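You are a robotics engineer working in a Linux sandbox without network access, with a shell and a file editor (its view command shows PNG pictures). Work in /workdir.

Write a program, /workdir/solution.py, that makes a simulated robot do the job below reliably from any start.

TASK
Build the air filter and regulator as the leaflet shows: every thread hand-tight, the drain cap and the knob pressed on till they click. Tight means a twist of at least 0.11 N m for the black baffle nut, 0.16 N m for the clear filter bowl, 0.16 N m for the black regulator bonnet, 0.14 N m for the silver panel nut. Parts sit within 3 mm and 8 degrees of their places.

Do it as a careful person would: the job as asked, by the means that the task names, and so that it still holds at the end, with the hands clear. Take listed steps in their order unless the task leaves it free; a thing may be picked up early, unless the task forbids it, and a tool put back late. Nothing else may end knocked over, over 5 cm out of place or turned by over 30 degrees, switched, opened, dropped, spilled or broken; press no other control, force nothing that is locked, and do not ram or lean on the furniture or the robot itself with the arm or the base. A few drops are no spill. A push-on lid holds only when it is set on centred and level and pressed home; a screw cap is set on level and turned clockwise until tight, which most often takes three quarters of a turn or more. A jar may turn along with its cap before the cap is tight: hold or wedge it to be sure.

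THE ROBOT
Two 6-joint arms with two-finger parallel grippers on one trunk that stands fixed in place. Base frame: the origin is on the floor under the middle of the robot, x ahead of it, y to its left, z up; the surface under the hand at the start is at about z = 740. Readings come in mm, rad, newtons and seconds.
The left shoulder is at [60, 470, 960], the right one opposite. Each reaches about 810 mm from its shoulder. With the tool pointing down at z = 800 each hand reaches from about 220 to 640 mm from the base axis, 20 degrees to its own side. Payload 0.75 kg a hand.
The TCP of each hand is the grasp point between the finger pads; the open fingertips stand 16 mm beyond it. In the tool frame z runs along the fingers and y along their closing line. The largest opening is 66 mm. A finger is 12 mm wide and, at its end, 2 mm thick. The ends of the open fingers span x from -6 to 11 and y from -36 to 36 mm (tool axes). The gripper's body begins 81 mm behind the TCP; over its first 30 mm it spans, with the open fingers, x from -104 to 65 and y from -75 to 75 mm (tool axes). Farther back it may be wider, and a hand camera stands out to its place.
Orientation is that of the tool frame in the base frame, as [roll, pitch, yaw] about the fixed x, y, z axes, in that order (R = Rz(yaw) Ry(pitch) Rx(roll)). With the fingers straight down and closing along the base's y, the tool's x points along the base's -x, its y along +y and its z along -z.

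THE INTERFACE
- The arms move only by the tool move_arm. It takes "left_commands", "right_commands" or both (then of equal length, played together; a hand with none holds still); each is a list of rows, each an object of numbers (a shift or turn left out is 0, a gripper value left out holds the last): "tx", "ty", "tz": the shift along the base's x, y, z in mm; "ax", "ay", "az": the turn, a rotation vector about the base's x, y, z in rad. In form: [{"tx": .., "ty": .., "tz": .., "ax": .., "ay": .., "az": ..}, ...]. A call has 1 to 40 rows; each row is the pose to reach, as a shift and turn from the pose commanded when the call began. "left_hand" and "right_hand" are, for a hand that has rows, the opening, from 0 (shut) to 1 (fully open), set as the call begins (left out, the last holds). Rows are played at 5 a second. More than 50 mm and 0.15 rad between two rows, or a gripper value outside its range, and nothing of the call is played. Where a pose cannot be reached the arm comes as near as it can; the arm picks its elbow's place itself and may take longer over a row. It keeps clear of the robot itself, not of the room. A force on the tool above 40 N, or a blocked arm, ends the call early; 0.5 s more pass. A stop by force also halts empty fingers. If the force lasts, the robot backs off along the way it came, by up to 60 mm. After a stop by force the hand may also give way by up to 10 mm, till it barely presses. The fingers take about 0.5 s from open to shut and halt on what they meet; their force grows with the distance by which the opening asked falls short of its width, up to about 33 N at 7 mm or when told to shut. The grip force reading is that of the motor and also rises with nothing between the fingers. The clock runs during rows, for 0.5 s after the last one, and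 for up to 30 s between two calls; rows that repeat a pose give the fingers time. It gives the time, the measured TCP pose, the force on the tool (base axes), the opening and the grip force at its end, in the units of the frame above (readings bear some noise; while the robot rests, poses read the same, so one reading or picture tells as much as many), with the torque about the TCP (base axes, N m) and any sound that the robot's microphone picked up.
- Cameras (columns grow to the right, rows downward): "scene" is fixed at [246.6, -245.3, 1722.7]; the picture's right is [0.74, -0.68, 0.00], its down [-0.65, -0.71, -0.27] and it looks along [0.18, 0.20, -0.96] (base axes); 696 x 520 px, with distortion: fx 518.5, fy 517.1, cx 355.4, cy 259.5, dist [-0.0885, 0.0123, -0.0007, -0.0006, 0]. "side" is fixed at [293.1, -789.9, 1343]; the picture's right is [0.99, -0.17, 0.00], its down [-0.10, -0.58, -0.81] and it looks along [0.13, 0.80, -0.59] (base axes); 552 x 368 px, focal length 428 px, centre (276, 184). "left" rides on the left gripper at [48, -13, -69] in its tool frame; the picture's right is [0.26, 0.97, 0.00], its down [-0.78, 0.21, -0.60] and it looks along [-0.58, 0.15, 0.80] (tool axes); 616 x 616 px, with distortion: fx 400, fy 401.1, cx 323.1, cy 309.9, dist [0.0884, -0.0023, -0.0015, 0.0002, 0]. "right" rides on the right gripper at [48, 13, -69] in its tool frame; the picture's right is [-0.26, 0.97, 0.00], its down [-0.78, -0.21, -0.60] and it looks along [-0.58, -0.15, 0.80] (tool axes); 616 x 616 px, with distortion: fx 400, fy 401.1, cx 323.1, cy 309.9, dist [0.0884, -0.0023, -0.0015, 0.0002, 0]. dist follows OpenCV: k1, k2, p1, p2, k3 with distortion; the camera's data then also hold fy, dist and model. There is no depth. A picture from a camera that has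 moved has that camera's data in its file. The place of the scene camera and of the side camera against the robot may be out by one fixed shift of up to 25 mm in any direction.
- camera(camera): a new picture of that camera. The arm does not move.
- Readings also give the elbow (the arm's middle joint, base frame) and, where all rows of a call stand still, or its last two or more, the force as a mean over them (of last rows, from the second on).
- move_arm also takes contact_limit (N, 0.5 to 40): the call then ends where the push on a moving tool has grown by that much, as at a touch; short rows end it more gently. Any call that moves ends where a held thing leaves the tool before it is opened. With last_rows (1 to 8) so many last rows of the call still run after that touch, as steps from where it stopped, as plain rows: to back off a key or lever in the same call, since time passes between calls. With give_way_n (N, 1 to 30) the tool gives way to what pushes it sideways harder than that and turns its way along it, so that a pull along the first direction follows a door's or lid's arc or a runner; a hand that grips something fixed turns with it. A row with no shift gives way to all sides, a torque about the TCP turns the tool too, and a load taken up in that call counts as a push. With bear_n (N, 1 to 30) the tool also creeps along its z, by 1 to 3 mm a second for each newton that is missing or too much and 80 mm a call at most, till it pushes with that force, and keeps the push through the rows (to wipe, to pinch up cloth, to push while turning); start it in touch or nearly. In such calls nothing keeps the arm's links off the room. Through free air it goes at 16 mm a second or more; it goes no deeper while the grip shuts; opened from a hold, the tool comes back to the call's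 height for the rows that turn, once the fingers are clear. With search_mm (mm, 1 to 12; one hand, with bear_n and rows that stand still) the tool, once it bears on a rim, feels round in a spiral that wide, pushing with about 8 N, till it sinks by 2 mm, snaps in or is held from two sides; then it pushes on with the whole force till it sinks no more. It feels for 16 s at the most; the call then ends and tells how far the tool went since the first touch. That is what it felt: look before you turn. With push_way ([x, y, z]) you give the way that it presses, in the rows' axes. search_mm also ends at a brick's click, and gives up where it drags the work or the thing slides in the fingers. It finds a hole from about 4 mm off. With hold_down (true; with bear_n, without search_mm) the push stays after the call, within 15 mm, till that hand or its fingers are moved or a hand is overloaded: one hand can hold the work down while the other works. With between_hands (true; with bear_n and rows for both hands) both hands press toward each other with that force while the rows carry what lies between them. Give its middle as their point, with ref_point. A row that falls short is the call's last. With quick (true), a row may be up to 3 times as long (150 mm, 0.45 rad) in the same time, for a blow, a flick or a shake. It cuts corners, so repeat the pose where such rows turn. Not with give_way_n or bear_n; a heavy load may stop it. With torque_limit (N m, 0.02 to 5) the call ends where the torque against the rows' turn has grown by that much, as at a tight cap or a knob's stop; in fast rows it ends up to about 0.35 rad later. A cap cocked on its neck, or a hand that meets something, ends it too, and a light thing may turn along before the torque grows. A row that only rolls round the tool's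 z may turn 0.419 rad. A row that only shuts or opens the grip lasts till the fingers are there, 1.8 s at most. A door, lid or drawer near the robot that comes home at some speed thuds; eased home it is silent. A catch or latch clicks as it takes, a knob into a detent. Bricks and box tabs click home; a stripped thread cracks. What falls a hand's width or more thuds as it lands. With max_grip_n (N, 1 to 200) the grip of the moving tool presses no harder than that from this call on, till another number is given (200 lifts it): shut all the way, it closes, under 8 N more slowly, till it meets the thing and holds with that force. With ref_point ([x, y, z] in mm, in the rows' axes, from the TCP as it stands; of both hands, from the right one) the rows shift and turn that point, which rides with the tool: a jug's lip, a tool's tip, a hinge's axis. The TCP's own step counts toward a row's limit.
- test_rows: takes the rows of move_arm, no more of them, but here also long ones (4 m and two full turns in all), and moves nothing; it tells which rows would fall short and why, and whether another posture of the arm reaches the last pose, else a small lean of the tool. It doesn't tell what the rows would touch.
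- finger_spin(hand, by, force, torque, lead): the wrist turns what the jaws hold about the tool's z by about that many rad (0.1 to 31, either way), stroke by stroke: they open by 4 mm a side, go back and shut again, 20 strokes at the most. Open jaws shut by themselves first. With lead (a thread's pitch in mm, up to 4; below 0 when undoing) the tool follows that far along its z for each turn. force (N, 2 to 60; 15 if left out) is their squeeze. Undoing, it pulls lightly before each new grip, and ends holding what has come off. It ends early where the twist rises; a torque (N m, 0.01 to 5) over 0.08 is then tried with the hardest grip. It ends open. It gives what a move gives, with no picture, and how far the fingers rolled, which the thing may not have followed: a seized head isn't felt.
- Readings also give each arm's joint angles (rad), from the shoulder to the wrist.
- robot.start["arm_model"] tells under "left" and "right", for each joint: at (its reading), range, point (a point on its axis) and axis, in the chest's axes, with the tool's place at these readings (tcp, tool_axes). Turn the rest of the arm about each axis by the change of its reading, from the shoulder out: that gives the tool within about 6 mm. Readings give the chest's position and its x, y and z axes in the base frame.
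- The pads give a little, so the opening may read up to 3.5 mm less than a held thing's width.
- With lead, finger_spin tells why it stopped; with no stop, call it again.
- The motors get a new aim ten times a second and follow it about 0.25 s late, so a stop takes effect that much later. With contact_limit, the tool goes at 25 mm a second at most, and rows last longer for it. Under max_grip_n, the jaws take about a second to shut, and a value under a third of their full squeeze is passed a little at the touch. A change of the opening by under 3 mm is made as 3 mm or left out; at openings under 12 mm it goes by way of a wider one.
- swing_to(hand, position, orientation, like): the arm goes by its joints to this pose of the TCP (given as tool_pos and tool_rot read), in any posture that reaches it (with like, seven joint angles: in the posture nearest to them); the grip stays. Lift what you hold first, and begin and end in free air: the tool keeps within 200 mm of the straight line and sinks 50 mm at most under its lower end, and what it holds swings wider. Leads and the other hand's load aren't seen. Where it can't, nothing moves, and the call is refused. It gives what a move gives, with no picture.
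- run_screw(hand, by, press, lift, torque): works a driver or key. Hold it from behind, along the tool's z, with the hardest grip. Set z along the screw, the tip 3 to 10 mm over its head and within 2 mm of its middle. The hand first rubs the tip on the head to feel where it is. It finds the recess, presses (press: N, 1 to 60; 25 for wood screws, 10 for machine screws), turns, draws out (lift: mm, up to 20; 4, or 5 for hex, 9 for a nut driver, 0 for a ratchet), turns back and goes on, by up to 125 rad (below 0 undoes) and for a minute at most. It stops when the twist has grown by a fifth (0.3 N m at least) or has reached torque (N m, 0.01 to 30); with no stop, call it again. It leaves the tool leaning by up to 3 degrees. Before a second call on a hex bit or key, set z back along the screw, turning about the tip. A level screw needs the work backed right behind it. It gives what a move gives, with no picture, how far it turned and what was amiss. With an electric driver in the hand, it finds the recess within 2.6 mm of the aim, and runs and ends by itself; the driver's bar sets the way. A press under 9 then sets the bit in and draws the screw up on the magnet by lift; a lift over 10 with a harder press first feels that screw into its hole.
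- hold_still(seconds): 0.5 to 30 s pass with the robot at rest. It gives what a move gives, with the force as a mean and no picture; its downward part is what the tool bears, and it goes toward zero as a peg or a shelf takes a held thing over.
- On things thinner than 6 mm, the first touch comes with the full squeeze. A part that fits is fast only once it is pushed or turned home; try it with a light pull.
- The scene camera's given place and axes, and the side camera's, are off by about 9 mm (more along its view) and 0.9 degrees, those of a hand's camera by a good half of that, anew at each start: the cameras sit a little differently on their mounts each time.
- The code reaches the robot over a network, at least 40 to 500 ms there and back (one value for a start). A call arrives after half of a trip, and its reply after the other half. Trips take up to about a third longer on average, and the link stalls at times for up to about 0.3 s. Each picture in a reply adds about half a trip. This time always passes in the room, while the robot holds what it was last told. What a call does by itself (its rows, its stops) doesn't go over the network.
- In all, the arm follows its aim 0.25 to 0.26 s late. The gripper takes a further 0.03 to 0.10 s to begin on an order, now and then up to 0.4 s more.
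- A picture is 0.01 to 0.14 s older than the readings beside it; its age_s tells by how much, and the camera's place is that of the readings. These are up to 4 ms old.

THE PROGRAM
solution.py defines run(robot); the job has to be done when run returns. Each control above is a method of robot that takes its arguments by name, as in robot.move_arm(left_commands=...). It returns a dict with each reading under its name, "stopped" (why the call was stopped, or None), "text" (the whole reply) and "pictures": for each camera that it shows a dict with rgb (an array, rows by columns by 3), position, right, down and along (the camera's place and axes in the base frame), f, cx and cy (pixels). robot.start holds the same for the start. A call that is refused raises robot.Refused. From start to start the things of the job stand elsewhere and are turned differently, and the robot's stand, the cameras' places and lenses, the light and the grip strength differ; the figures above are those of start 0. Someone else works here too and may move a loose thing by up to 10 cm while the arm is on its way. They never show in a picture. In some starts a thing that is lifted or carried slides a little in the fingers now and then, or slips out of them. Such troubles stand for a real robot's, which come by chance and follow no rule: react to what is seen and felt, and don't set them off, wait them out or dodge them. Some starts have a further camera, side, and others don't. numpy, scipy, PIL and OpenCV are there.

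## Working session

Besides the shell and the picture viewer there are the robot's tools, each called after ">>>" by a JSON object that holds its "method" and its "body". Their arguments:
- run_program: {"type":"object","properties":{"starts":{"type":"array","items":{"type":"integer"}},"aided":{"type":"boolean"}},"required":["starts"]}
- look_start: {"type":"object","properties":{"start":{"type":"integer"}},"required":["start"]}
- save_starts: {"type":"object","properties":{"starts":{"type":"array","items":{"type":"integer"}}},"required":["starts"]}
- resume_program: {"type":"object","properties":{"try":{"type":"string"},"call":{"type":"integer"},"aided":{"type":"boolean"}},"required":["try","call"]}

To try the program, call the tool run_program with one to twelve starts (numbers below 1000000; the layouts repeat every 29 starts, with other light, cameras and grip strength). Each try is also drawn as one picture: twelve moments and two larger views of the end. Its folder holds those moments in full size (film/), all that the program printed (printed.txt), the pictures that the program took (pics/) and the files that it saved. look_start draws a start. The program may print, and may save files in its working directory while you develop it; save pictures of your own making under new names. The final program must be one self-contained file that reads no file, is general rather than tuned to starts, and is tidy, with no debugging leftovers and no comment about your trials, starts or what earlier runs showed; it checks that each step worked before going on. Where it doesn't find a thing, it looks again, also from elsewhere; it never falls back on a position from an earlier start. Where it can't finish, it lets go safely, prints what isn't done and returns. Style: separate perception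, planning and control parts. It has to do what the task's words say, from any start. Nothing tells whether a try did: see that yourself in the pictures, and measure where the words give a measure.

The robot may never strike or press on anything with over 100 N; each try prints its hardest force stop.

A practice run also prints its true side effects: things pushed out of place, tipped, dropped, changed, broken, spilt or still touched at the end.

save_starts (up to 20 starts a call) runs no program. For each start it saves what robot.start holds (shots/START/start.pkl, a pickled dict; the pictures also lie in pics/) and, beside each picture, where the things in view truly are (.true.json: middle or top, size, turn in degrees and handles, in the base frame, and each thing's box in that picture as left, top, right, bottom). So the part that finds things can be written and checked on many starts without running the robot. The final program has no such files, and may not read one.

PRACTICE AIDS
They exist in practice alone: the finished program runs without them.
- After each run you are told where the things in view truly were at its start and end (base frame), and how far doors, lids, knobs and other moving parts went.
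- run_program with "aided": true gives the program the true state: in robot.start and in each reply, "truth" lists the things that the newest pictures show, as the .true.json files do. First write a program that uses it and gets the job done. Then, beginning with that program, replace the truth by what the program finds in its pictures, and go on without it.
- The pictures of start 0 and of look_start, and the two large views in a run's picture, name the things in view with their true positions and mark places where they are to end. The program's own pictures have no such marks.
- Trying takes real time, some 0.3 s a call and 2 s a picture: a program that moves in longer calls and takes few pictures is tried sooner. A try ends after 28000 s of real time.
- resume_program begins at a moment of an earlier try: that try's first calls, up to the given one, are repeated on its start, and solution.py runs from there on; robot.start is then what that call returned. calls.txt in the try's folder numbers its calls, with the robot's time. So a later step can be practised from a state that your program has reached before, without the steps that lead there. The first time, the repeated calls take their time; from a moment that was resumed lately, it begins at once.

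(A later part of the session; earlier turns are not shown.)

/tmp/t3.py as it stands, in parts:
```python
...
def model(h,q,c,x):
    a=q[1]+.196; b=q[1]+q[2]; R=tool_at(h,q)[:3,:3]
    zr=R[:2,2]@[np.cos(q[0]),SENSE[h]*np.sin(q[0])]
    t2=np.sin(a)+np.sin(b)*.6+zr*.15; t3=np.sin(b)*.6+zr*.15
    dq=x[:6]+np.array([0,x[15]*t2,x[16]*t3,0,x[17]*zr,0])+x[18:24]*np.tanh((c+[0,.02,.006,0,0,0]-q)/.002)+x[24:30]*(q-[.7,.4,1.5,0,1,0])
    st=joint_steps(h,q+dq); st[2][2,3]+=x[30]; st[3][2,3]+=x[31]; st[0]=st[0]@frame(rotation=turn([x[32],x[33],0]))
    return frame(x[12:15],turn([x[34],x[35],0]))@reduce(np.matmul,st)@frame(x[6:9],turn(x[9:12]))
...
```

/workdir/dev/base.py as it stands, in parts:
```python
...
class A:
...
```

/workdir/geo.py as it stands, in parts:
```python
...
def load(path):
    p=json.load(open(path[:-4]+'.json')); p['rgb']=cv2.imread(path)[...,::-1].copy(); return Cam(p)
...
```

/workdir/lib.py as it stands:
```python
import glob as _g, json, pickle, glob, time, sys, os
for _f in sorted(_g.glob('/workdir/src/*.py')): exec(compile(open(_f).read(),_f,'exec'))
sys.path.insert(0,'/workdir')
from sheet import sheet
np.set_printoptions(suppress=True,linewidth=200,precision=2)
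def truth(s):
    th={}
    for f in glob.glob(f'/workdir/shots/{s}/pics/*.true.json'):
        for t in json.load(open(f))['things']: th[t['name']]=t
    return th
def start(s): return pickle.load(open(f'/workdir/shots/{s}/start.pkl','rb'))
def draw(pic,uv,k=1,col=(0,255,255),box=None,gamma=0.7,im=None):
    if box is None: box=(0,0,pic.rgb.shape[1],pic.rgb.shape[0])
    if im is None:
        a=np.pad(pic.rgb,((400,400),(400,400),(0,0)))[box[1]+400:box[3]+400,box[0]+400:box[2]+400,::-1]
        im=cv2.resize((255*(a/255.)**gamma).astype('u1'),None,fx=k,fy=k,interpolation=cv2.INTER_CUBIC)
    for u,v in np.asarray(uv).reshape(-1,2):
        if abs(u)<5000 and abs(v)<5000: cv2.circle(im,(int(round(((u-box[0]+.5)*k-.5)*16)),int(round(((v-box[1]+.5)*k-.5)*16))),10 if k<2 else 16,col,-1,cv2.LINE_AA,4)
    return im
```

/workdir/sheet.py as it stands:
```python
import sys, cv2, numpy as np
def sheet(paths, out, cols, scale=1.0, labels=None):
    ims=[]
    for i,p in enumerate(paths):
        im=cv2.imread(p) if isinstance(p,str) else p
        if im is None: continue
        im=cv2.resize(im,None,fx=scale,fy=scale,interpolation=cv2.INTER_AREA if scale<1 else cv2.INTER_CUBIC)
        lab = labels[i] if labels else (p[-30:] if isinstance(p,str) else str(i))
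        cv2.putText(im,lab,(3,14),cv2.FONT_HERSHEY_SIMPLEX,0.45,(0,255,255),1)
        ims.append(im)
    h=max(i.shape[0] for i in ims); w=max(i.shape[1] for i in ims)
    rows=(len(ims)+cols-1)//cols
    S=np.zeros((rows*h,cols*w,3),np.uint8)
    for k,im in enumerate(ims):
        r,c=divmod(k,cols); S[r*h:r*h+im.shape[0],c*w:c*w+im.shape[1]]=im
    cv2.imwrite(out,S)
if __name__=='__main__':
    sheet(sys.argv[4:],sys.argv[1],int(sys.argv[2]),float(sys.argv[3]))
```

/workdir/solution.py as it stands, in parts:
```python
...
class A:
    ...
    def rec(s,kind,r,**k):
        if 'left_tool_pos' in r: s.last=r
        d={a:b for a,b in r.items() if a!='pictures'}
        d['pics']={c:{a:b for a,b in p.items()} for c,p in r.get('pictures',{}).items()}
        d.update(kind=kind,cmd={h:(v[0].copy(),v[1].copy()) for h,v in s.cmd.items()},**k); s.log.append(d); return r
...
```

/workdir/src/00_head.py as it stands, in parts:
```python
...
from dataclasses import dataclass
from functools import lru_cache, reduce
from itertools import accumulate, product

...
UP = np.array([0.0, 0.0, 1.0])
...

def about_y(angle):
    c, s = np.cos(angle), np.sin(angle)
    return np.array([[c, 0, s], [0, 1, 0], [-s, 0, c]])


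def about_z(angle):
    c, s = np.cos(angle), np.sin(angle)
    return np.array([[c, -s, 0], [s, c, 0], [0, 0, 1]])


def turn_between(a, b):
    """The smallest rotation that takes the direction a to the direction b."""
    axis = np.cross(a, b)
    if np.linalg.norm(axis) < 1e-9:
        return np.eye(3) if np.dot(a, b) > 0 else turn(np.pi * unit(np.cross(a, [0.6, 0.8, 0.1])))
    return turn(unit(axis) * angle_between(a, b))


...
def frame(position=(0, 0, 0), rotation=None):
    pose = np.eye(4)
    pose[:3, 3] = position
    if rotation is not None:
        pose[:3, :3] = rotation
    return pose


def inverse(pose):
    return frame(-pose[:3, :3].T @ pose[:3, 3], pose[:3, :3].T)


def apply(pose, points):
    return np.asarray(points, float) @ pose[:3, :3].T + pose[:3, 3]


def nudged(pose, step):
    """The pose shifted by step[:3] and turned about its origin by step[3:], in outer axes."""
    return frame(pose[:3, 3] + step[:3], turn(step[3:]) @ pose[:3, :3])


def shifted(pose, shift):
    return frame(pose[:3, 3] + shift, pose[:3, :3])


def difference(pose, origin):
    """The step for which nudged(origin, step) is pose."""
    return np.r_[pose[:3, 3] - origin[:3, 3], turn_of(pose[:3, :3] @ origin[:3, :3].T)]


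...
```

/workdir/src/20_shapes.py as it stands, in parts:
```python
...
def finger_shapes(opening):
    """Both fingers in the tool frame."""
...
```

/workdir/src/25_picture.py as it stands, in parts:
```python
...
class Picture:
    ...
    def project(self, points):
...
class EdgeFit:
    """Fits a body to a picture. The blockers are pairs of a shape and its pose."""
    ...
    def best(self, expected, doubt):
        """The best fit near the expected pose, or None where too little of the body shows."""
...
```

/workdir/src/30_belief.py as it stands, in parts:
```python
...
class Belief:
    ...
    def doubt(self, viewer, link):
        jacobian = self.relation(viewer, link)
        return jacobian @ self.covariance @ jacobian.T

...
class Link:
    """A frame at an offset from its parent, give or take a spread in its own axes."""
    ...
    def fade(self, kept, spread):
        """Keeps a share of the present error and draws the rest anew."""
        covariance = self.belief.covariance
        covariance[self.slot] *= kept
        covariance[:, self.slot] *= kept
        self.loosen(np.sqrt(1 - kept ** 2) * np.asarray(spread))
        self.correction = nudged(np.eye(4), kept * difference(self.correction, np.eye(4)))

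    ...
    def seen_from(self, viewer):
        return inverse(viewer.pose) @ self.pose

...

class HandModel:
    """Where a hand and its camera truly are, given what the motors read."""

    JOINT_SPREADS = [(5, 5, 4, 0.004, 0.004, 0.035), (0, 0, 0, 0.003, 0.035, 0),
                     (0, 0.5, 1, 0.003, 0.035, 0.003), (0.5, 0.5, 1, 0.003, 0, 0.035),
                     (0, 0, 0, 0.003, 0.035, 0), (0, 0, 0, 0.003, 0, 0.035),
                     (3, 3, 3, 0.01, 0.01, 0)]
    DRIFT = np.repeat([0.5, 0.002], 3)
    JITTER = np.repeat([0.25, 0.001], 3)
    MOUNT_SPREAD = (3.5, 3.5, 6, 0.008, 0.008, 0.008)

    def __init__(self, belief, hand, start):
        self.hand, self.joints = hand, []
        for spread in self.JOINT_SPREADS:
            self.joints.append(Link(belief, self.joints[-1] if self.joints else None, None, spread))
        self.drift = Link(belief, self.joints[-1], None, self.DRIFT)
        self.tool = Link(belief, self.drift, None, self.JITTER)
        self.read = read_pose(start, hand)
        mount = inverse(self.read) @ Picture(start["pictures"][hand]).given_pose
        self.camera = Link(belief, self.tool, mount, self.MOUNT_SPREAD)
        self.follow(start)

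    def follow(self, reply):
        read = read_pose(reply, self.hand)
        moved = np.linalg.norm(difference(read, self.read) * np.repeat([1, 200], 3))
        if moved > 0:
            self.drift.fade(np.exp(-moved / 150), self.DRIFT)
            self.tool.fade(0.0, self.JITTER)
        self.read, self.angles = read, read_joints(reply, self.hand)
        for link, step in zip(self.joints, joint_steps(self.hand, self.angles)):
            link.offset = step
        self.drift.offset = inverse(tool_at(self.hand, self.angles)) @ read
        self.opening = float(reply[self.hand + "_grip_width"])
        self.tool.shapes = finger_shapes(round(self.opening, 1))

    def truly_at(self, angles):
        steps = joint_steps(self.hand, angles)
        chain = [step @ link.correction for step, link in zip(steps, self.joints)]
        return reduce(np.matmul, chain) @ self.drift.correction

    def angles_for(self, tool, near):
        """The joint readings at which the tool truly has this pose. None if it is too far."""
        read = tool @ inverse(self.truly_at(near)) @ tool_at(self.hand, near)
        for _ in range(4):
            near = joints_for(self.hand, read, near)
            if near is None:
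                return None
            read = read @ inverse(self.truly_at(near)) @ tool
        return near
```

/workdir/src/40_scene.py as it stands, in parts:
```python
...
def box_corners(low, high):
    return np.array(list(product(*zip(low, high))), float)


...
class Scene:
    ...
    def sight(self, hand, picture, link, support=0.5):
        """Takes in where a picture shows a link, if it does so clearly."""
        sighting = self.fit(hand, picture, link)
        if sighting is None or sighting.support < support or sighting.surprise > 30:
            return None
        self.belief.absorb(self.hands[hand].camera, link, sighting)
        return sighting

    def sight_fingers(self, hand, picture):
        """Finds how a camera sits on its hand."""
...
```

```bash
cd /workdir && cat > src/10_robot.py <<'E'


# =====================================================================================
# The robot's arms
# =====================================================================================

HANDS = ("left", "right")
UPPER_ARM, FOREARM, WRIST_TO_TCP, ELBOW_BEND = 305.85, 300.0, 199.75, 0.196
SHOULDER = {"left": np.array([60.0, 470.0, 960.0]), "right": np.array([60.0, -470.0, 960.0])}
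SENSE = {"left": -1.0, "right": 1.0}
JOINT_RANGE = np.array([[-2.9, -1.6, 0.42, -2.8, 0.2, -2.85], [2.9, 1.15, 2.85, 2.8, 2.1, 2.85]])
FULL_OPENING = 66.0


def joint_steps(hand, joints):
    """The frame of each joint in that of the joint before it, and last the tool's."""
    waist, shoulder, elbow, forearm, wrist, roll = joints
    sense = SENSE[hand]
    return [frame(SHOULDER[hand], about_z(sense * waist)),
            frame(rotation=about_y(shoulder + ELBOW_BEND)),
            frame((0, 0, UPPER_ARM), about_y(elbow - ELBOW_BEND)),
            frame((0, 0, FOREARM), about_z(sense * forearm)),
            frame(rotation=about_y(wrist)),
            frame(rotation=about_z(sense * roll)),
            frame((0, 0, WRIST_TO_TCP))]


def tool_at(hand, joints):
    return reduce(np.matmul, joint_steps(hand, joints))


def joints_for(hand, tools):
    """The joint angles for one tool pose or many. Where it is too far, the elbow is straight."""
    x, y, z = np.moveaxis(tools[..., :3, 3] - tools[..., :3, 2] * WRIST_TO_TCP - SHOULDER[hand], -1, 0)
    bend = np.arccos(np.clip((x * x + y * y + z * z - UPPER_ARM ** 2 - FOREARM ** 2)
                             / (2 * UPPER_ARM * FOREARM), -1, 1))
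    heading = np.arctan2(y, x)
    lean = (np.arctan2(np.hypot(x, y), z)
            - np.arctan2(FOREARM * np.sin(bend), UPPER_ARM + FOREARM * np.cos(bend)))
    rest = about_y(-lean - bend) @ about_z(-heading) @ tools[..., :3, :3]
    sense = SENSE[hand]
    return np.stack([sense * heading, lean - ELBOW_BEND, bend + ELBOW_BEND,
                     sense * np.arctan2(rest[..., 1, 2], rest[..., 0, 2]),
                     np.arccos(np.clip(rest[..., 2, 2], -1, 1)),
                     sense * np.arctan2(rest[..., 2, 1], -rest[..., 2, 0])], -1)


def joint_room(joints):
    """How far the joints are from the nearest end of their ranges."""
    return np.minimum(joints - JOINT_RANGE[0], JOINT_RANGE[1] - joints).min(-1)


def tool_jacobian(hand, joints):
    tool = tool_at(hand, joints)
    return np.array([difference(tool_at(hand, joints + step), tool) for step in 1e-5 * np.eye(6)]).T / 1e-5


def tool_axes(heading, tilt):
    """The tool pointing down, then tilted toward the heading, with its closing line level."""
    return about_z(heading) @ about_y(np.pi - tilt)


def read_pose(reply, hand):
    rotation = Rotation.from_euler("xyz", reply[hand + "_tool_rot"]).as_matrix()
    return frame(reply[hand + "_tool_pos"], rotation)
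E
python3 - <<'E'
import re
p='/workdir/src/00_head.py'; s=open(p).read()
s=s.replace('''def about_y(angle):
    c, s = np.cos(angle), np.sin(angle)
    return np.array([[c, 0, s], [0, 1, 0], [-s, 0, c]])


def about_z(angle):
    c, s = np.cos(angle), np.sin(angle)
    return np.array([[c, -s, 0], [s, c, 0], [0, 0, 1]])
''','''def about_axis(axis, angles):
    """The rotation about a coordinate axis, for one angle or many."""
    a, b = (axis + 1) % 3, (axis + 2) % 3
    rotation = np.zeros(np.shape(angles) + (3, 3))
    rotation[..., axis, axis] = 1
    rotation[..., a, a] = rotation[..., b, b] = np.cos(angles)
    rotation[..., b, a] = np.sin(angles)
    rotation[..., a, b] = -rotation[..., b, a]
    return rotation


about_y, about_z = partial(about_axis, 1), partial(about_axis, 2)
''')
s=s.replace("from functools import lru_cache, reduce\nfrom itertools import accumulate, product","from functools import lru_cache, partial, reduce\nfrom itertools import product")
s=s.replace('''    pose = np.eye(4)
    pose[:3, 3] = position
    if rotation is not None:
        pose[:3, :3] = rotation
    return pose
''','''    pose = np.eye(4)
    pose[:3, 3] = position
    if rotation is not None:
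        pose[:3, :3] = rotation
    return pose


def frames(rotations):
    poses = np.zeros(rotations.shape[:-2] + (4, 4))
    poses[..., :3, :3], poses[..., 3, 3] = rotations, 1
    return poses
''')
open(p,'w').write(s.rstrip('\n')+'\n')
p='/workdir/src/30_belief.py'; s=open(p).read()
a=s.index('class HandModel')
s=s[:a]+'''class HandModel:
    """Where a hand and its camera truly are, given what the motors read."""

    STAND_SPREAD = (5, 5, 4, 0.006, 0.006, 0)
    JOINT_SPREADS = [(0, 0, 0, 0.002, 0.002, 0.035), (0, 0, 0, 0.003, 0.035, 0),
                     (0, 0.5, 1, 0.003, 0.035, 0.003), (0.5, 0.5, 1, 0.003, 0, 0.035),
                     (0, 0, 0, 0.003, 0.035, 0), (0, 0, 0, 0.003, 0, 0.035),
                     (3, 3, 3, 0.01, 0.01, 0)]
    DRIFT = np.repeat([0.5, 0.002], 3)
    JITTER = np.repeat([0.25, 0.001], 3)
    MOUNT_SPREAD = (3.5, 3.5, 6, 0.008, 0.008, 0.008)

    def __init__(self, belief, hand, start):
        self.hand, self.read = hand, read_pose(start, hand)
        self.chain = [Link(belief, None, None, self.STAND_SPREAD)]
        for spread in self.JOINT_SPREADS:
            self.chain.append(Link(belief, self.chain[-1], None, spread))
        self.drift = Link(belief, self.chain[-1], None, self.DRIFT)
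        self.tool = Link(belief, self.drift, None, self.JITTER)
        mount = inverse(self.read) @ Picture(start["pictures"][hand]).given_pose
        self.camera = Link(belief, self.tool, mount, self.MOUNT_SPREAD)
        self.follow(start)

    def steps(self, angles):
        shoulder, *rest = joint_steps(self.hand, angles)
        return [frame(shoulder[:3, 3]), frame(rotation=shoulder[:3, :3]), *rest]

    def follow(self, reply):
        read = read_pose(reply, self.hand)
        moved = np.linalg.norm(difference(read, self.read) * np.repeat([1, 200], 3))
        if moved > 0:
            self.drift.fade(np.exp(-moved / 150), self.DRIFT)
            self.tool.fade(0.0, self.JITTER)
        self.read, self.angles = read, joints_for(self.hand, read)
        for link, step in zip(self.chain, self.steps(self.angles)):
            link.offset = step
        self.opening = float(reply[self.hand + "_grip_width"])
        self.tool.shapes = finger_shapes(round(self.opening, 1))

    def truly_at(self, angles):
        steps = [step @ link.correction for step, link in zip(self.steps(angles), self.chain)]
        return reduce(np.matmul, steps) @ self.drift.correction

    def angles_for(self, tool):
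        """The joint readings at which the tool truly has this pose."""
        read = tool @ inverse(self.truly_at(self.angles)) @ self.read
        for _ in range(5):
            angles = joints_for(self.hand, read)
            read = tool_at(self.hand, angles) @ inverse(self.truly_at(angles)) @ tool
        return joints_for(self.hand, read)
'''
open(p,'w').write(s)
E
cat > src/60_control.py <<'E'


# =====================================================================================
# Control: the arms
# =====================================================================================

class Setback(Exception):
    """A step did not go as planned."""


class Arm:
    """Moves a hand to true poses. Each joint trails its aim by a lag that depends on the way
    it last moved, so the aim is led by that much, and the lags are learnt as it goes."""

    RISING_LAG = np.array([-2.7, 3, 1, -3, -3, -3]) / 1000
    FALLING_LAG = np.array([2.9, 40, 12, 3.5, 3.5, 3.5]) / 1000
    ROWS_PER_CALL = 18

    def __init__(self, robot, scene, hand):
        self.robot, self.scene, self.hand, self.model = robot, scene, hand, scene.hands[hand]
        self.lags = np.array([self.FALLING_LAG, self.RISING_LAG])
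        self.aim, self.reply = None, robot.start

    @property
    def pose(self):
        return self.model.tool.pose

    def take(self, reply):
        self.reply = reply
        self.scene.follow(reply)

    def look(self):
        return Picture(self.robot.camera(camera=self.hand)["pictures"][self.hand])

    def swing(self, angles):
        """Goes through free air to these angles, after which the aim is known exactly."""
        tool = tool_at(self.hand, angles)
        place = {"position": tool[:3, 3].round(1).tolist(),
                 "orientation": Rotation.from_matrix(tool[:3, :3]).as_euler("xyz").round(3).tolist()}
        self.take(self.robot.swing_to(hand=self.hand, like=np.insert(angles, 2, 0).tolist(), **place))
        rotation = Rotation.from_euler("xyz", place["orientation"]).as_matrix()
        self.aim = joints_for(self.hand, frame(place["position"], rotation))

    def paced(self, aims, pace):
        """The aims with more in between, so that no row is too long."""
        rows, last = [], self.aim
        for aim in aims:
            for count in range(1, 200):
                between = np.linspace(last, aim, count + 1)
                tools = [tool_at(self.hand, angles) for angles in between]
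                steps = np.array([difference(*pair) for pair in zip(tools[1:], tools)])
                if (np.linalg.norm(steps.reshape(-1, 2, 3), axis=2) < [pace, 0.14]).all():
                    break
            rows.extend(between[1:])
            last = aim
        return rows

    def play(self, aims, pace=45, **options):
        aims = self.paced(aims, pace)
        for first in range(0, len(aims), self.ROWS_PER_CALL):
            batch, origin = aims[first:first + self.ROWS_PER_CALL], tool_at(self.hand, self.aim)
            rows = [dict(zip(("tx", "ty", "tz", "ax", "ay", "az"),
                             difference(tool_at(self.hand, aim), origin).tolist())) for aim in batch]
            self.take(self.robot.move_arm(**{self.hand + "_commands": rows}, **options))
            self.aim = batch[-1]

    def follow(self, path, rest=2, pace=45, free=True):
        """Leads the joints along a path of angles."""
        last = self.model.angles
        lag, rising, aims = last - self.aim, np.zeros(6, int), []
        asked = np.zeros(6, bool)
        for angles in path:
            moving = np.abs(angles - last) > 3e-4
            rising, asked = np.where(moving, angles > last, rising), asked | moving
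            wanted = np.where(asked, self.lags[rising, range(6)], lag)
            if np.abs(wanted - lag).max() > 0.008:
                aims.append(last - lag - 0.8 * (wanted - lag))
            lag, last = wanted, np.where(moving, angles, last)
            aims.append(last - lag)
        self.play(aims + aims[-1:] * rest, pace)
        if free and rest:
            self.lags[rising, range(6)] += 0.7 * asked * (self.model.angles - self.aim - lag)

    def slide(self, goal, **how):
        """Moves the tool in a straight line."""
        start = self.pose
        step = difference(goal, start)
        count = int(max(np.linalg.norm(step[:3]) / 20, np.linalg.norm(step[3:]) / 0.12)) + 1
        self.follow([self.model.angles_for(nudged(start, step * share))
                     for share in np.arange(1, count + 1) / count], **how)

    def set_fingers(self, opening, force=200):
        self.play([self.aim] * 3, **{self.hand + "_hand": float(np.clip(opening / FULL_OPENING, 0, 1)),
                                     "max_grip_n": force})
E
cat > dev/rec.py <<'E'


# ---- dev only ----
import pickle, time
np.set_printoptions(suppress=True, linewidth=200, precision=2)
class Rec:
    """records all calls"""
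    def __init__(s, robot): s._r = robot; s.start = robot.start; s.Refused = robot.Refused; s.log = [dict(f='start', k={}, r=s._slim(robot.start))]; s.note = {}
    def _slim(s, r):
        d = dict(r); d['pictures'] = {c: {**p, 'rgb': cv2.imencode('.png', p['rgb'])[1]} for c, p in r.get('pictures', {}).items()}
        return d
    def __getattr__(s, f):
        def call(**k):
            r = getattr(s._r, f)(**k); s.log.append(dict(f=f, k=k, r=s._slim(r), note=dict(s.note)))
            if r.get('stopped') or 'out of reach' in r['text']: print('!!', len(s.log) - 1, f, r.get('stopped'), [l for l in r['text'].split('\n') if 'reach' in l])
            return r
        return call
    def save(s): pickle.dump(s.log, open('log.pkl', 'wb'))
def truth_pose(t, kind):
    a, b = np.radians(t['yaw']), np.radians(t['tilt'])
    up = np.array([np.cos(a) * np.sin(b), np.sin(a) * np.sin(b), np.cos(b)])
    return frame(np.array(t['centre']) - up * kind.height / 2, turn_between(UP, up))
E
cat > dev/e6.py <<'E'
def run(robot):
    robot=Rec(robot)
    try: go(robot)
    finally: robot.save()
def go(robot):
    sc=Scene(robot.start); L,R=(Arm(robot,sc,h) for h in HANDS)
    L.swing(joints_for('left',frame((330,130,1000),tool_axes(-1.3,1.0))))
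    R.swing(joints_for('right',frame((400,-130,940),tool_axes(0.7,0.3))))
    for hd,tl,op in ((0.2,0.3,66),(0.2+1.57,0.2,30),(0.2-1.57,0.2,30),(1.0,0.6,10),(-0.6,.3,10),(0.2,0.0,0)):
        R.follow([joints_for('right',frame((400,-130,930),tool_axes(hd,tl)))]); R.set_fingers(op); robot.note={'op':op}
        L.look(); R.look(); robot.camera(camera='side')
    L.follow([joints_for('left',frame((250,350,1000),tool_axes(0,0.2)))])
    # leaflet
    R.set_fingers(66)
    for p,hd,tl in (((450,-250,1050),0.2,0.9),((450,-100,1050),.6,0.8),((450,-250,1050),0.4,0.0)):
        R.follow([joints_for('right',frame(p,tool_axes(hd,tl)))]); R.look()
    # lag data
    rng=np.random.default_rng(1)
    for i in range(30):
        while True:
            D=rng.uniform(250,700); a=rng.uniform(-0.2,0.9); tl=rng.uniform(0,0.8); hd=a+rng.uniform(-.8,.8)
            T=frame((60+D*np.cos(a),-470+D*np.sin(a),rng.uniform(930,960)),tool_axes(hd,tl))
            if joint_room(joints_for('right',shifted(T,UP*30)))>0.02 and T[0,3]<600: break
        robot.note={'k':'fly'}; R.follow([joints_for('right',shifted(T,UP*30))])
        for k,dz in (('down',0),('down2',-6),('up',20)):
            G=shifted(T,UP*dz); robot.note={'k':k,'goal':G}; R.slide(G); robot.log[-1]['aim']=R.aim; robot.log[-1]['err']=difference(R.pose,G)
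E
cat > mk.sh <<'E'
#!/bin/sh
# usage: sh mk.sh dev/eN.py
cat src/*.py dev/rec.py "$@" > solution.py
E
sh mk.sh dev/e6.py; python3 - <<'E'
from lib import *
for h in HANDS:
    q=np.array([.5,.2,1.5,.3,.9,-.4]); print(joints_for(h,tool_at(h,q)), joints_for(h,np.array([tool_at(h,q)]*2)).shape)
print(joints_for('left',frame((330,130,1000),tool_axes(-1.3,1.0))))
for hd,tl,op in ((0.2,0.3,66),(0.2+1.57,0.2,30),(0.2-1.57,0.2,30),(1.0,0.6,10),(-0.6,.3,10),(0.2,0.0,0)): print(joints_for('right',frame((400,-130,930),tool_axes(hd,tl))))
for p,hd,tl in (((450,-250,1050),0.2,0.9),((450,-100,1050),.6,0.8),((450,-250,1050),0.4,0.0)): print(joints_for('right',frame(p,tool_axes(hd,tl))))
sc=Scene(start(0)); print(sc.hands['left'].angles_for(sc.hands['left'].tool.pose),sc.hands['left'].angles)
E
```

```text
[ 0.5  0.2  1.5  0.3  0.9 -0.4] (2, 6)
[ 0.5  0.2  1.5  0.3  0.9 -0.4] (2, 6)
[ 0.67 -0.09  2.21  1.36  0.53 -1.7 ]
[ 0.86  0.32  1.6  -0.22  0.99  0.76]
[ 0.71  0.4   1.46  0.19  1.18 -1.12]
[ 0.85  0.56  1.2  -0.16  1.5   2.24]
[ 0.72  0.18  1.92  0.34  0.49 -0.53]
[ 0.91  0.45  1.4  -0.31  1.29  1.6 ]
[ 0.79  0.47  1.34 -0.    1.33  0.59]
[ 0.67 -0.14  2.02 -0.75  0.55  0.98]
[ 0.82  0.15  1.62 -0.28  0.6   0.38]
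[ 0.51  0.31  1.18 -0.    1.65  0.11]
[ 1.05  0.29  1.17 -0.    1.7   1.05] [ 1.05  0.29  1.17 -0.    1.7   1.05]
```

>>> {"method": "run_program", "body": {"starts": [0]}}

```text
start 0: the program ran to its end; ended at 266 s after 163 calls; force stops 0; side effects: none; picture: runs/010_start0/film.png
truly, at the start (base frame, mm): red bowl seal middle [345.0, 70.0, 761.0], turned -90.0 degrees; white swirl vane middle [345.0, 150.0, 758.0], turned -90.0 degrees; bronze filter element middle [345.0, 225.0, 768.0], turned -90.0 degrees; black bowl guard middle [465.0, 225.0, 782.0], turned -90.0 degrees; small valve spring middle [379.0, -295.0, 763.0], turned -123.0 degrees; brass poppet middle [414.0, -179.0, 767.0], turned 104.0 degrees; white valve seat middle [345.0, -350.0, 763.0], turned -90.0 degrees; black diaphragm middle [285.0, -377.0, 755.0], turned -58.0 degrees; green main spring middle [308.0, -112.0, 768.0], turned 42.0 degrees; steel spring button middle [562.0, -354.0, 759.0], turned 127.0 degrees; black baffle nut middle [423.0, 87.0, 759.0], turned -124.0 degrees; clear filter bowl middle [540.0, 140.0, 800.0], turned -90.0 degrees; orange drain cap middle [430.0, 145.0, 759.0], turned -90.0 degrees; black regulator bonnet middle [499.0, -386.0, 778.0], turned -69.0 degrees; silver panel nut middle [631.0, -289.0, 745.0], turned -159.0 degrees; blue adjusting knob middle [587.0, -120.0, 767.0], turned -140.0 degrees
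truly, at the end (base frame, mm): red bowl seal middle [345.0, 70.0, 761.0], turned -90.0 degrees; white swirl vane middle [345.0, 150.0, 758.0], turned -90.0 degrees; bronze filter element middle [345.0, 225.0, 768.0], turned -90.0 degrees; black bowl guard middle [465.0, 225.0, 782.0], turned -90.0 degrees; small valve spring middle [379.0, -295.0, 763.0], turned -123.0 degrees; brass poppet middle [414.0, -179.0, 767.0], turned 104.0 degrees; white valve seat middle [345.0, -350.0, 763.0], turned -90.0 degrees; black diaphragm middle [285.0, -377.0, 755.0], turned -58.0 degrees; green main spring middle [308.0, -112.0, 768.0], turned 42.0 degrees; steel spring button middle [562.0, -354.0, 759.0], turned 127.0 degrees; black baffle nut middle [423.0, 87.0, 759.0], turned -124.0 degrees; clear filter bowl middle [540.0, 140.0, 800.0], turned -90.0 degrees; orange drain cap middle [430.0, 145.0, 759.0], turned -90.0 degrees; black regulator bonnet middle [499.0, -386.0, 778.0], turned -69.0 degrees; silver panel nut middle [631.0, -289.0, 745.0], turned -159.0 degrees; blue adjusting knob middle [587.0, -120.0, 767.0], turned -140.0 degrees
```

```bash
cd /workdir && cat >> lib.py <<'E'
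def loadlog(run):
    L=pickle.load(open(glob.glob(f'/workdir/runs/{run}*/log.pkl')[0],'rb'))
    for d in L:
        for p in d['r'].get('pictures',{}).values(): p['rgb']=cv2.imdecode(p['rgb'],-1)
    return L
def wire(pic,T,corners,im,k=1,col=(0,255,255)):
    c=np.asarray(corners,float)
    for i in range(len(c)):
        for j in range(i):
            if (np.abs(c[i]-c[j])>1e-6).sum()==1:
                P=pic.project(apply(T,np.linspace(c[i],c[j],8)))
                cv2.polylines(im,[np.rint((P+.5)*k).astype(np.int32)],False,col,1,cv2.LINE_AA)
    return im
E
python3 - <<'E'
from lib import *
L=loadlog('010'); ims=[]
for d in L:
    if 'left_tool_pos' in d['r']: last=d['r']
    if d['f']=='camera' and d['k']['camera']=='left':
        pic=Picture(d['r']['pictures']['left']); T=inverse(pic.given_pose)@read_pose(last,'right')
        im=draw(pic,[],1,gamma=.5)
        ims.append(im)
sheet(ims,'v/a.png',3,.85)
E
```

```text
(no output)
```

View /workdir/v/a.png

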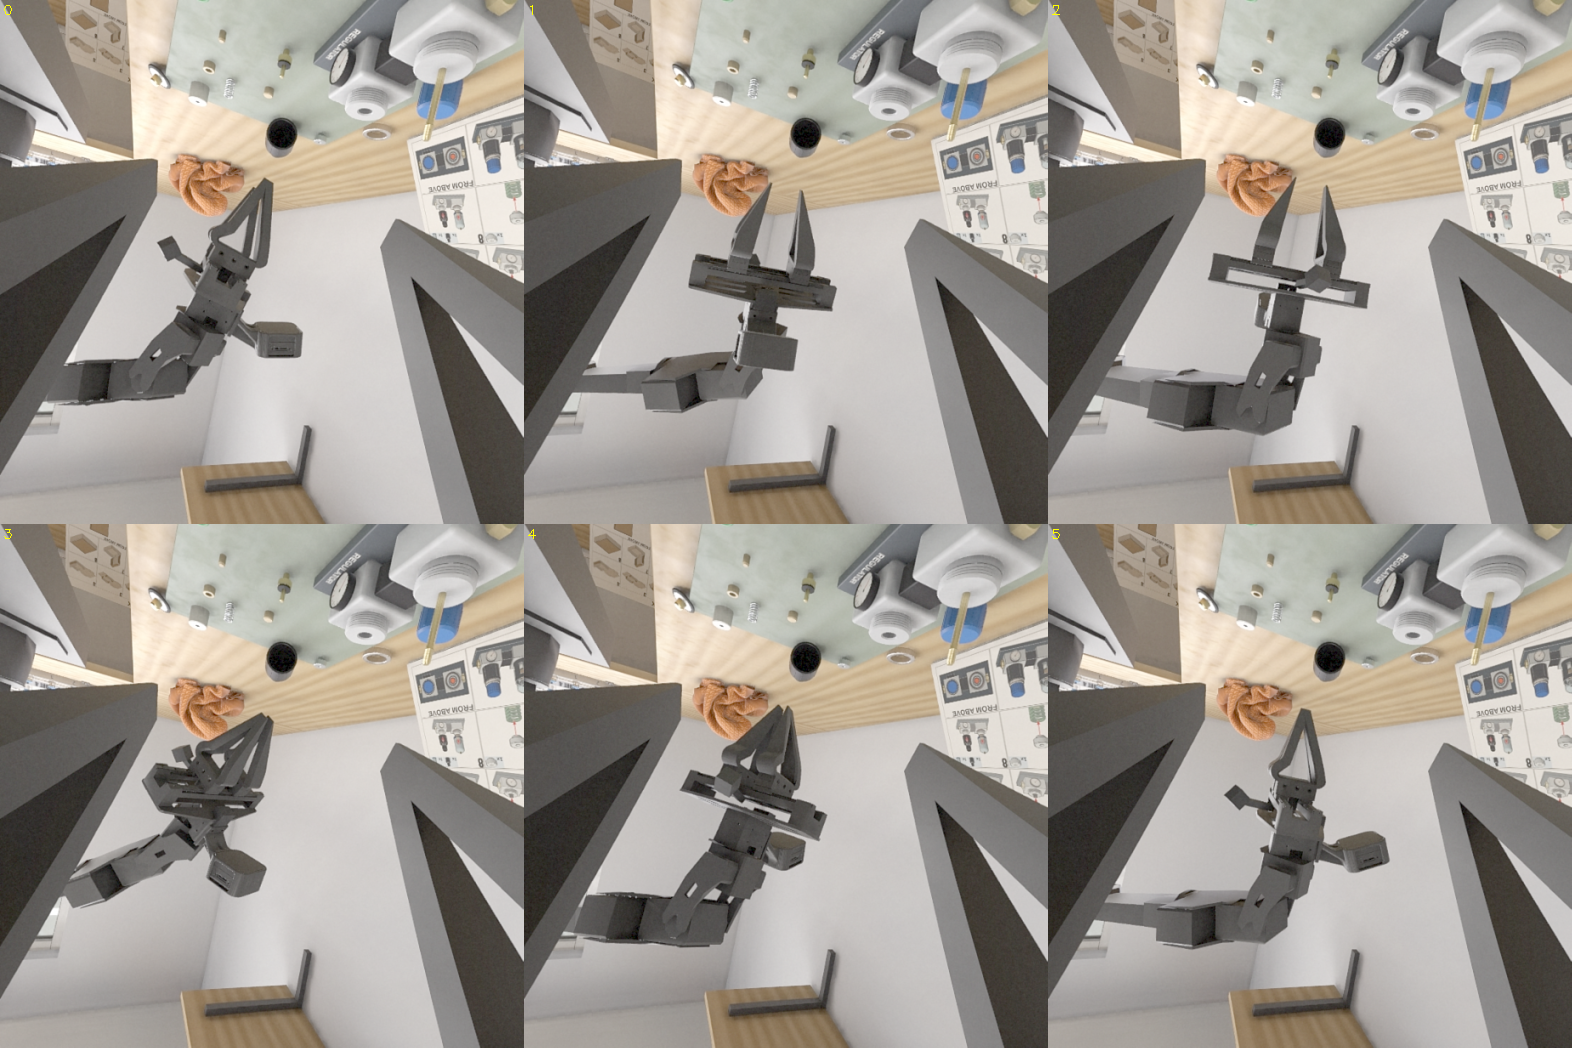

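```bash
cd /workdir && cat > dev/grip1.py <<'E'
from lib import *
L=loadlog('010'); sc=Scene(L[0]['r']); sc.body.put(None,frame((490,-65,754)),(3,3,1,.002,.002,.004))
for h in HANDS: print(sc.sight_fingers(h,Picture(L[0]['r']['pictures'][h])))
V=[]
for d in L[:50]:
    if 'left_tool_pos' in d['r']: sc.follow(d['r'])
    if d['f']=='camera' and d['k']['camera'] in HANDS:
        h=d['k']['camera']; pic=Picture(d['r']['pictures'][h]); s=sc.sight(h,pic,sc.body); 
        o=''
        if h=='left':
            m=sc.hands['right']; cam=sc.hands['left'].camera
            f=EdgeFit(pic,[FS for FS in m.tool.shapes],hides_itself=False).best(m.tool.seen_from(cam),sc.belief.doubt(cam,m.tool))
            V.append((pic,m.tool.seen_from(cam),m.opening))
        print(h,s and (round(s.support,2),round(s.surprise,1)))
pickle.dump(V,open('dev/grip.pkl','wb'))
E
python3 - < dev/grip1.py; cat > dev/grip2.py <<'E'
from lib import *
V=pickle.load(open('dev/grip.pkl','rb')); ims=[]
B=[((40,3,-90),(66,25,-62)),((-22,-75,-106),(24,75,-81)),((-108,-24,-150),(-58,24,-100)),((-28,-26,-215),(26,26,-100))]
exec(open('dev/grip_boxes.py').read())
for i in (0,1,2,5):
    pic,T,op=V[i]; k=2.4
    im=cv2.resize((255*(pic.rgb[...,::-1]/255.)**.5).astype('u1'),None,fx=k,fy=k,interpolation=cv2.INTER_CUBIC)
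    for b,c in zip(B,[(0,255,255),(0,255,0),(255,0,255),(255,255,0),(0,0,255),(255,0,0)]): wire(pic,T,box_corners(*b),im,k,c)
    for s in finger_shapes(round(op,1)):
        for u in pic.project(apply(T,s.corners)): cv2.circle(im,tuple(np.rint((u+.5)*k).astype(int)),2,(0,0,255),-1)
    ims.append(im[int(195*k):int(500*k),int(130*k):int(410*k)])
sheet(ims,'v/a.png',2,1)
E
touch dev/grip_boxes.py; python3 - < dev/grip2.py
```

```text
True
True
left (0.81, 1.1)
right (0.89, 1.8)
left (0.82, 0.0)
right (0.83, 0.2)
left (0.82, 0.0)
right (0.77, 0.3)
left (0.81, 0.0)
right (0.83, 0.2)
left (0.83, 0.0)
right (0.83, 0.2)
left (0.81, 0.0)
right (0.89, 0.2)
right None
right None
right (0.81, 0.6)
```

View /workdir/v/a.png

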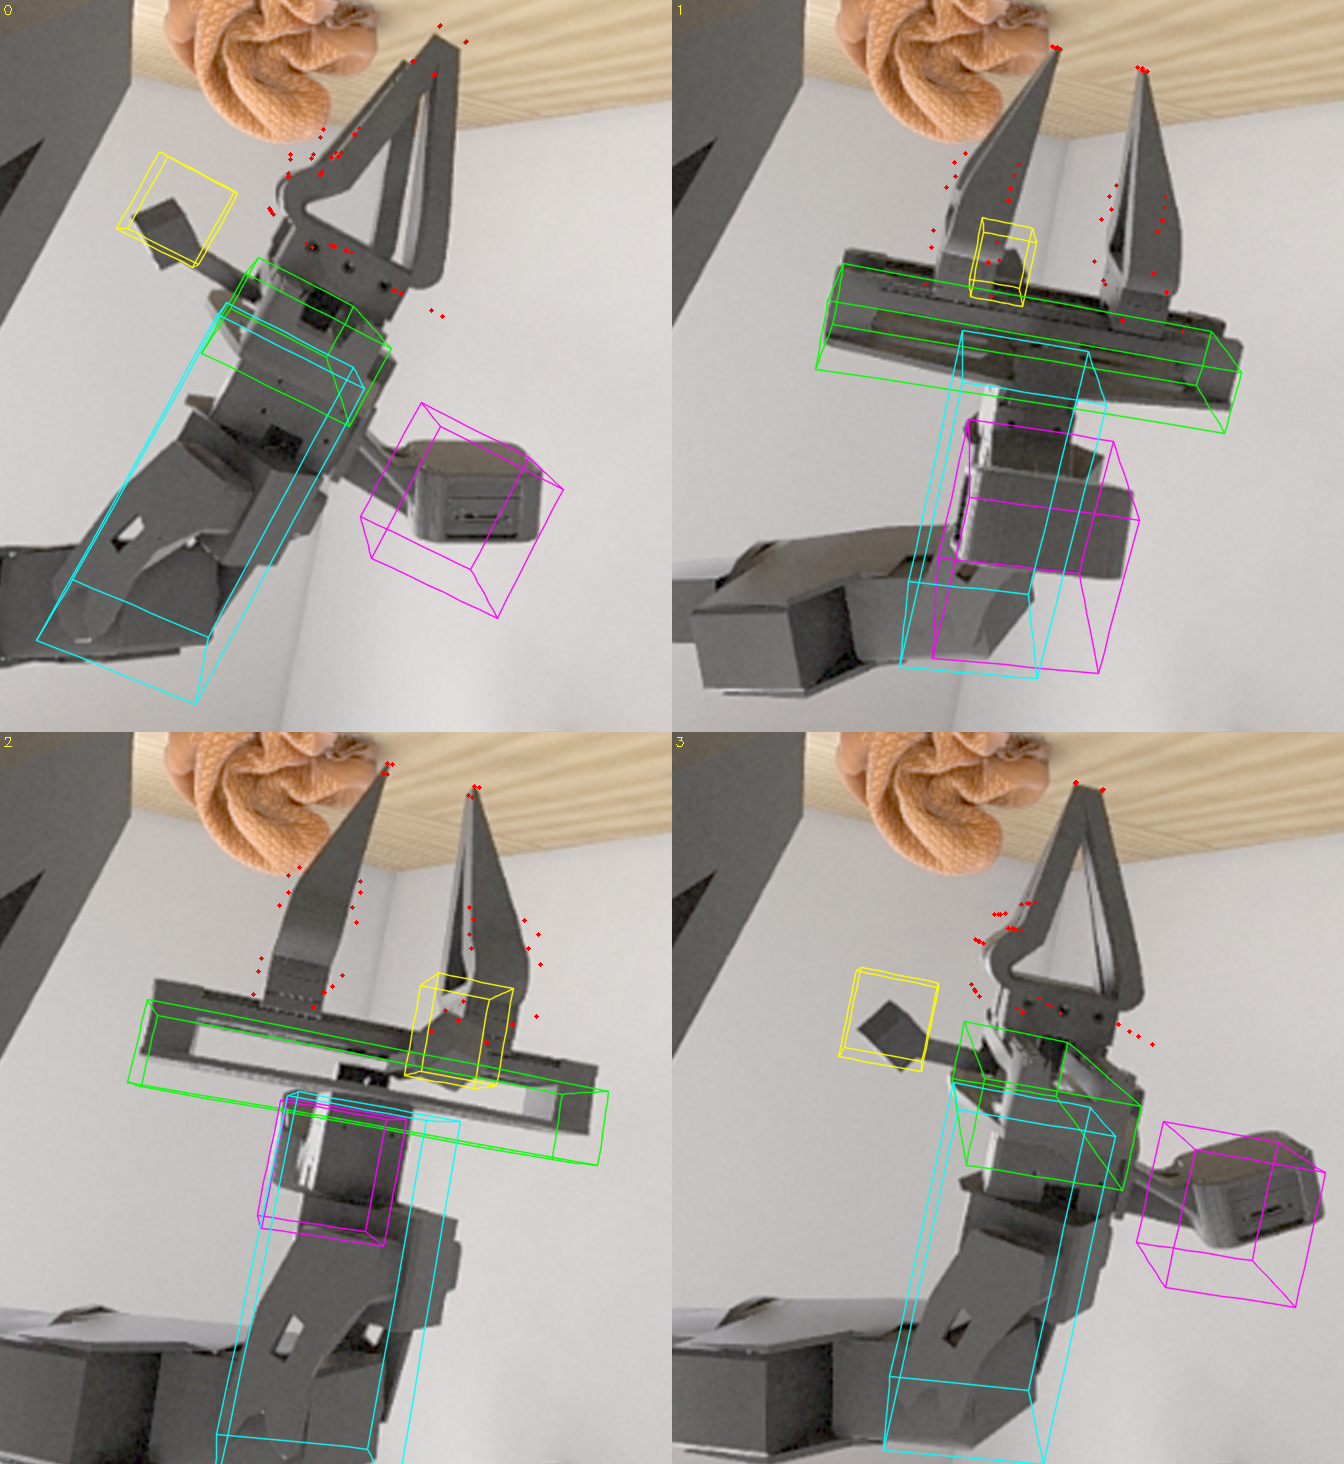

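```bash
cd /workdir && cat > dev/lag1.py <<'E'
from lib import *
L=loadlog('010')
for k in ('down','down2','up'):
    E=np.array([d['err'] for d in L if 'err' in d and d['note']['k']==k])*np.repeat([1,1000],3); print(k,E.mean(0),E.std(0),np.abs(E).max(0))
R=[]; prev=None
for d in L:
    if 'right_tool_pos' not in d['r']: continue
    q=joints_for('right',read_pose(d['r'],'right'))
    if 'aim' in d: R.append((q,q-prev,q-d['aim']))
    prev=q
Q,DQ,LG=map(np.array,zip(*R))
def feats(q):
    F=list(__import__('itertools').accumulate(joint_steps('right',q),np.matmul))
    out=[]
    for j,ax in enumerate((2,1,1,2,1,2)):
        a=F[j][:3,ax]; o=F[j][:3,3]
        out.append([np.cross(F[k][:3,3]-o,-UP)@a/1000*(k>j) for k in (2,3,6)])
    return np.array(out)
X=np.array([feats(q) for q in Q])
for j in range(6):
    for sg in (1,-1):
        m=sg*DQ[:,j]>0.002
        if m.sum()<5: print(j,sg,m.sum()); continue
        y=LG[m,j]*1000; A=np.c_[np.ones(m.sum()),X[m,j]]; p=np.linalg.lstsq(A,y,rcond=None)[0]
        print(j,sg,m.sum(),y.mean().round(1),y.std().round(2),p,(y-A@p).std().round(2))
print(np.c_[X[:,1],DQ[:,1]*1e3,LG[:,1]*1e3,DQ[:,2]*1e3,LG[:,2]*1e3][:36])
ims=[draw(Picture(d['r']['pictures']['right']),[]) for d in L if d['f']=='camera' and d['k']['camera']=='right'][-3:]
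sheet(ims,'v/a.png',3,.8)
E
python3 - < dev/lag1.py
```

```text
down [-0.16 -0.04  0.39  0.11 -0.65 -0.17] [1.03 0.73 2.08 3.26 4.28 3.07] [3.99 1.89 5.71 7.3  9.28 7.47]
down2 [-0.01 -0.09 -0.14 -0.25 -0.08  0.44] [0.64 0.71 1.11 2.41 3.28 3.14] [1.5  2.33 3.7  5.72 7.04 6.53]
up [-0.15  0.2  -1.8  -0.91  3.29  0.04] [1.19 0.89 3.01 4.07 6.57 3.41] [ 2.9   2.11  9.41  9.1  18.65  7.15]
0 1 24 -1.1 2.3 [-1.08  0.    0.    0.  ] 2.3
0 -1 21 3.1 1.62 [3.15 0.   0.   0.  ] 1.62
1 1 57 0.4 3.86 [-5.81 10.52 11.49  3.43] 3.12
1 -1 29 33.9 7.93 [ 101.98  356.36 -229.48  -30.72] 3.17
2 1 58 -0.3 3.72 [  8.27   0.   -44.71  10.62] 3.65
2 -1 31 14.4 4.75 [  46.61   -0.   -162.45   38.31] 4.21
3 1 41 -3.3 4.06 [-2.34  0.    0.   41.7 ] 3.66
3 -1 33 2.3 4.89 [ 2.34  0.    0.   29.53] 4.68
4 1 30 -2.2 4.59 [-2.89  0.    0.   13.5 ] 4.58
4 -1 60 3.9 3.85 [ 4.37  0.    0.   -9.63] 3.84
5 1 38 -3.1 5.35 [-3.14  0.    0.    0.  ] 5.35
5 -1 45 3.2 4.69 [ 3.15  0.    0.   -0.  ] 4.69
[[  0.17   0.46   0.48  13.25   4.63  65.82  -3.77]
 [  0.17   0.46   0.48   5.15   3.85  12.98  -3.1 ]
 [  0.17   0.47   0.48  -8.27  46.86 -60.18  12.87]
 [  0.1    0.38   0.44  44.59   0.71  48.03   0.66]
 [  0.11   0.38   0.44  10.28   0.04  16.18   5.47]
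 [  0.1    0.38   0.44 -30.17  38.61 -51.23  14.52]
 [  0.12   0.4    0.45  28.17   1.48  58.26  -2.43]
 [  0.12   0.4    0.45  10.41   3.3   14.23  -3.57]
 [  0.11   0.4    0.45 -31.02  38.68 -45.75  11.29]
 [  0.24   0.54   0.58  -6.88  46.75 115.25  -3.16]
 [  0.24   0.54   0.58   0.74  53.33  16.04  -7.52]
 [  0.24   0.54   0.58  -0.21  54.24 -96.06  10.03]
 [  0.12   0.4    0.48  46.21   3.4   47.04  -6.25]
 [  0.12   0.4    0.48   7.77   1.83  18.91  -1.2 ]
 [  0.11   0.4    0.48 -31.48  40.75 -46.98  16.44]
 [  0.17   0.45   0.54  20.5    2.91  73.97   0.86]
 [  0.17   0.46   0.54   7.14   3.26   9.49   0.95]
 [  0.16   0.45   0.54 -23.62  40.79 -47.61  17.78]
 [  0.11   0.39   0.47  41.35   1.09  61.36   4.13]
 [  0.12   0.39   0.47   6.12  -2.61   9.04   5.66]
 [  0.11   0.39   0.47 -28.96  36.16 -52.26  13.21]
 [  0.23   0.53   0.56   5.78  -0.15  79.31   6.67]
 [  0.23   0.53   0.56   4.61   2.32   9.18   1.71]
 [  0.23   0.53   0.56  -0.73  46.   -82.5    8.53]
 [ -0.06   0.19   0.27  73.82  -7.51  83.8    4.58]
 [ -0.05   0.2    0.27  27.31  -1.52  -0.1   -2.27]
 [ -0.07   0.19   0.27 -70.47  21.68 -50.84  13.3 ]
 [  0.02   0.28   0.37  35.28   3.51  64.7   -0.84]
 [  0.02   0.28   0.37   7.79   1.49  11.27  -1.42]
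 [  0.01   0.28   0.37 -32.21  29.96 -52.05  15.  ]
 [  0.02   0.29   0.37  39.29  -1.99  70.49   3.33]
 [  0.03   0.29   0.37  12.13  -1.42   7.24   1.8 ]
 [  0.02   0.3    0.37 -33.84  31.87 -56.9   11.53]
 [ -0.07   0.19   0.32  69.76  -4.03  69.71  -2.62]
 [ -0.06   0.19   0.32  16.1   -4.98  17.78   1.24]
 [ -0.08   0.19   0.32 -63.5   19.21 -61.32  11.23]]
```

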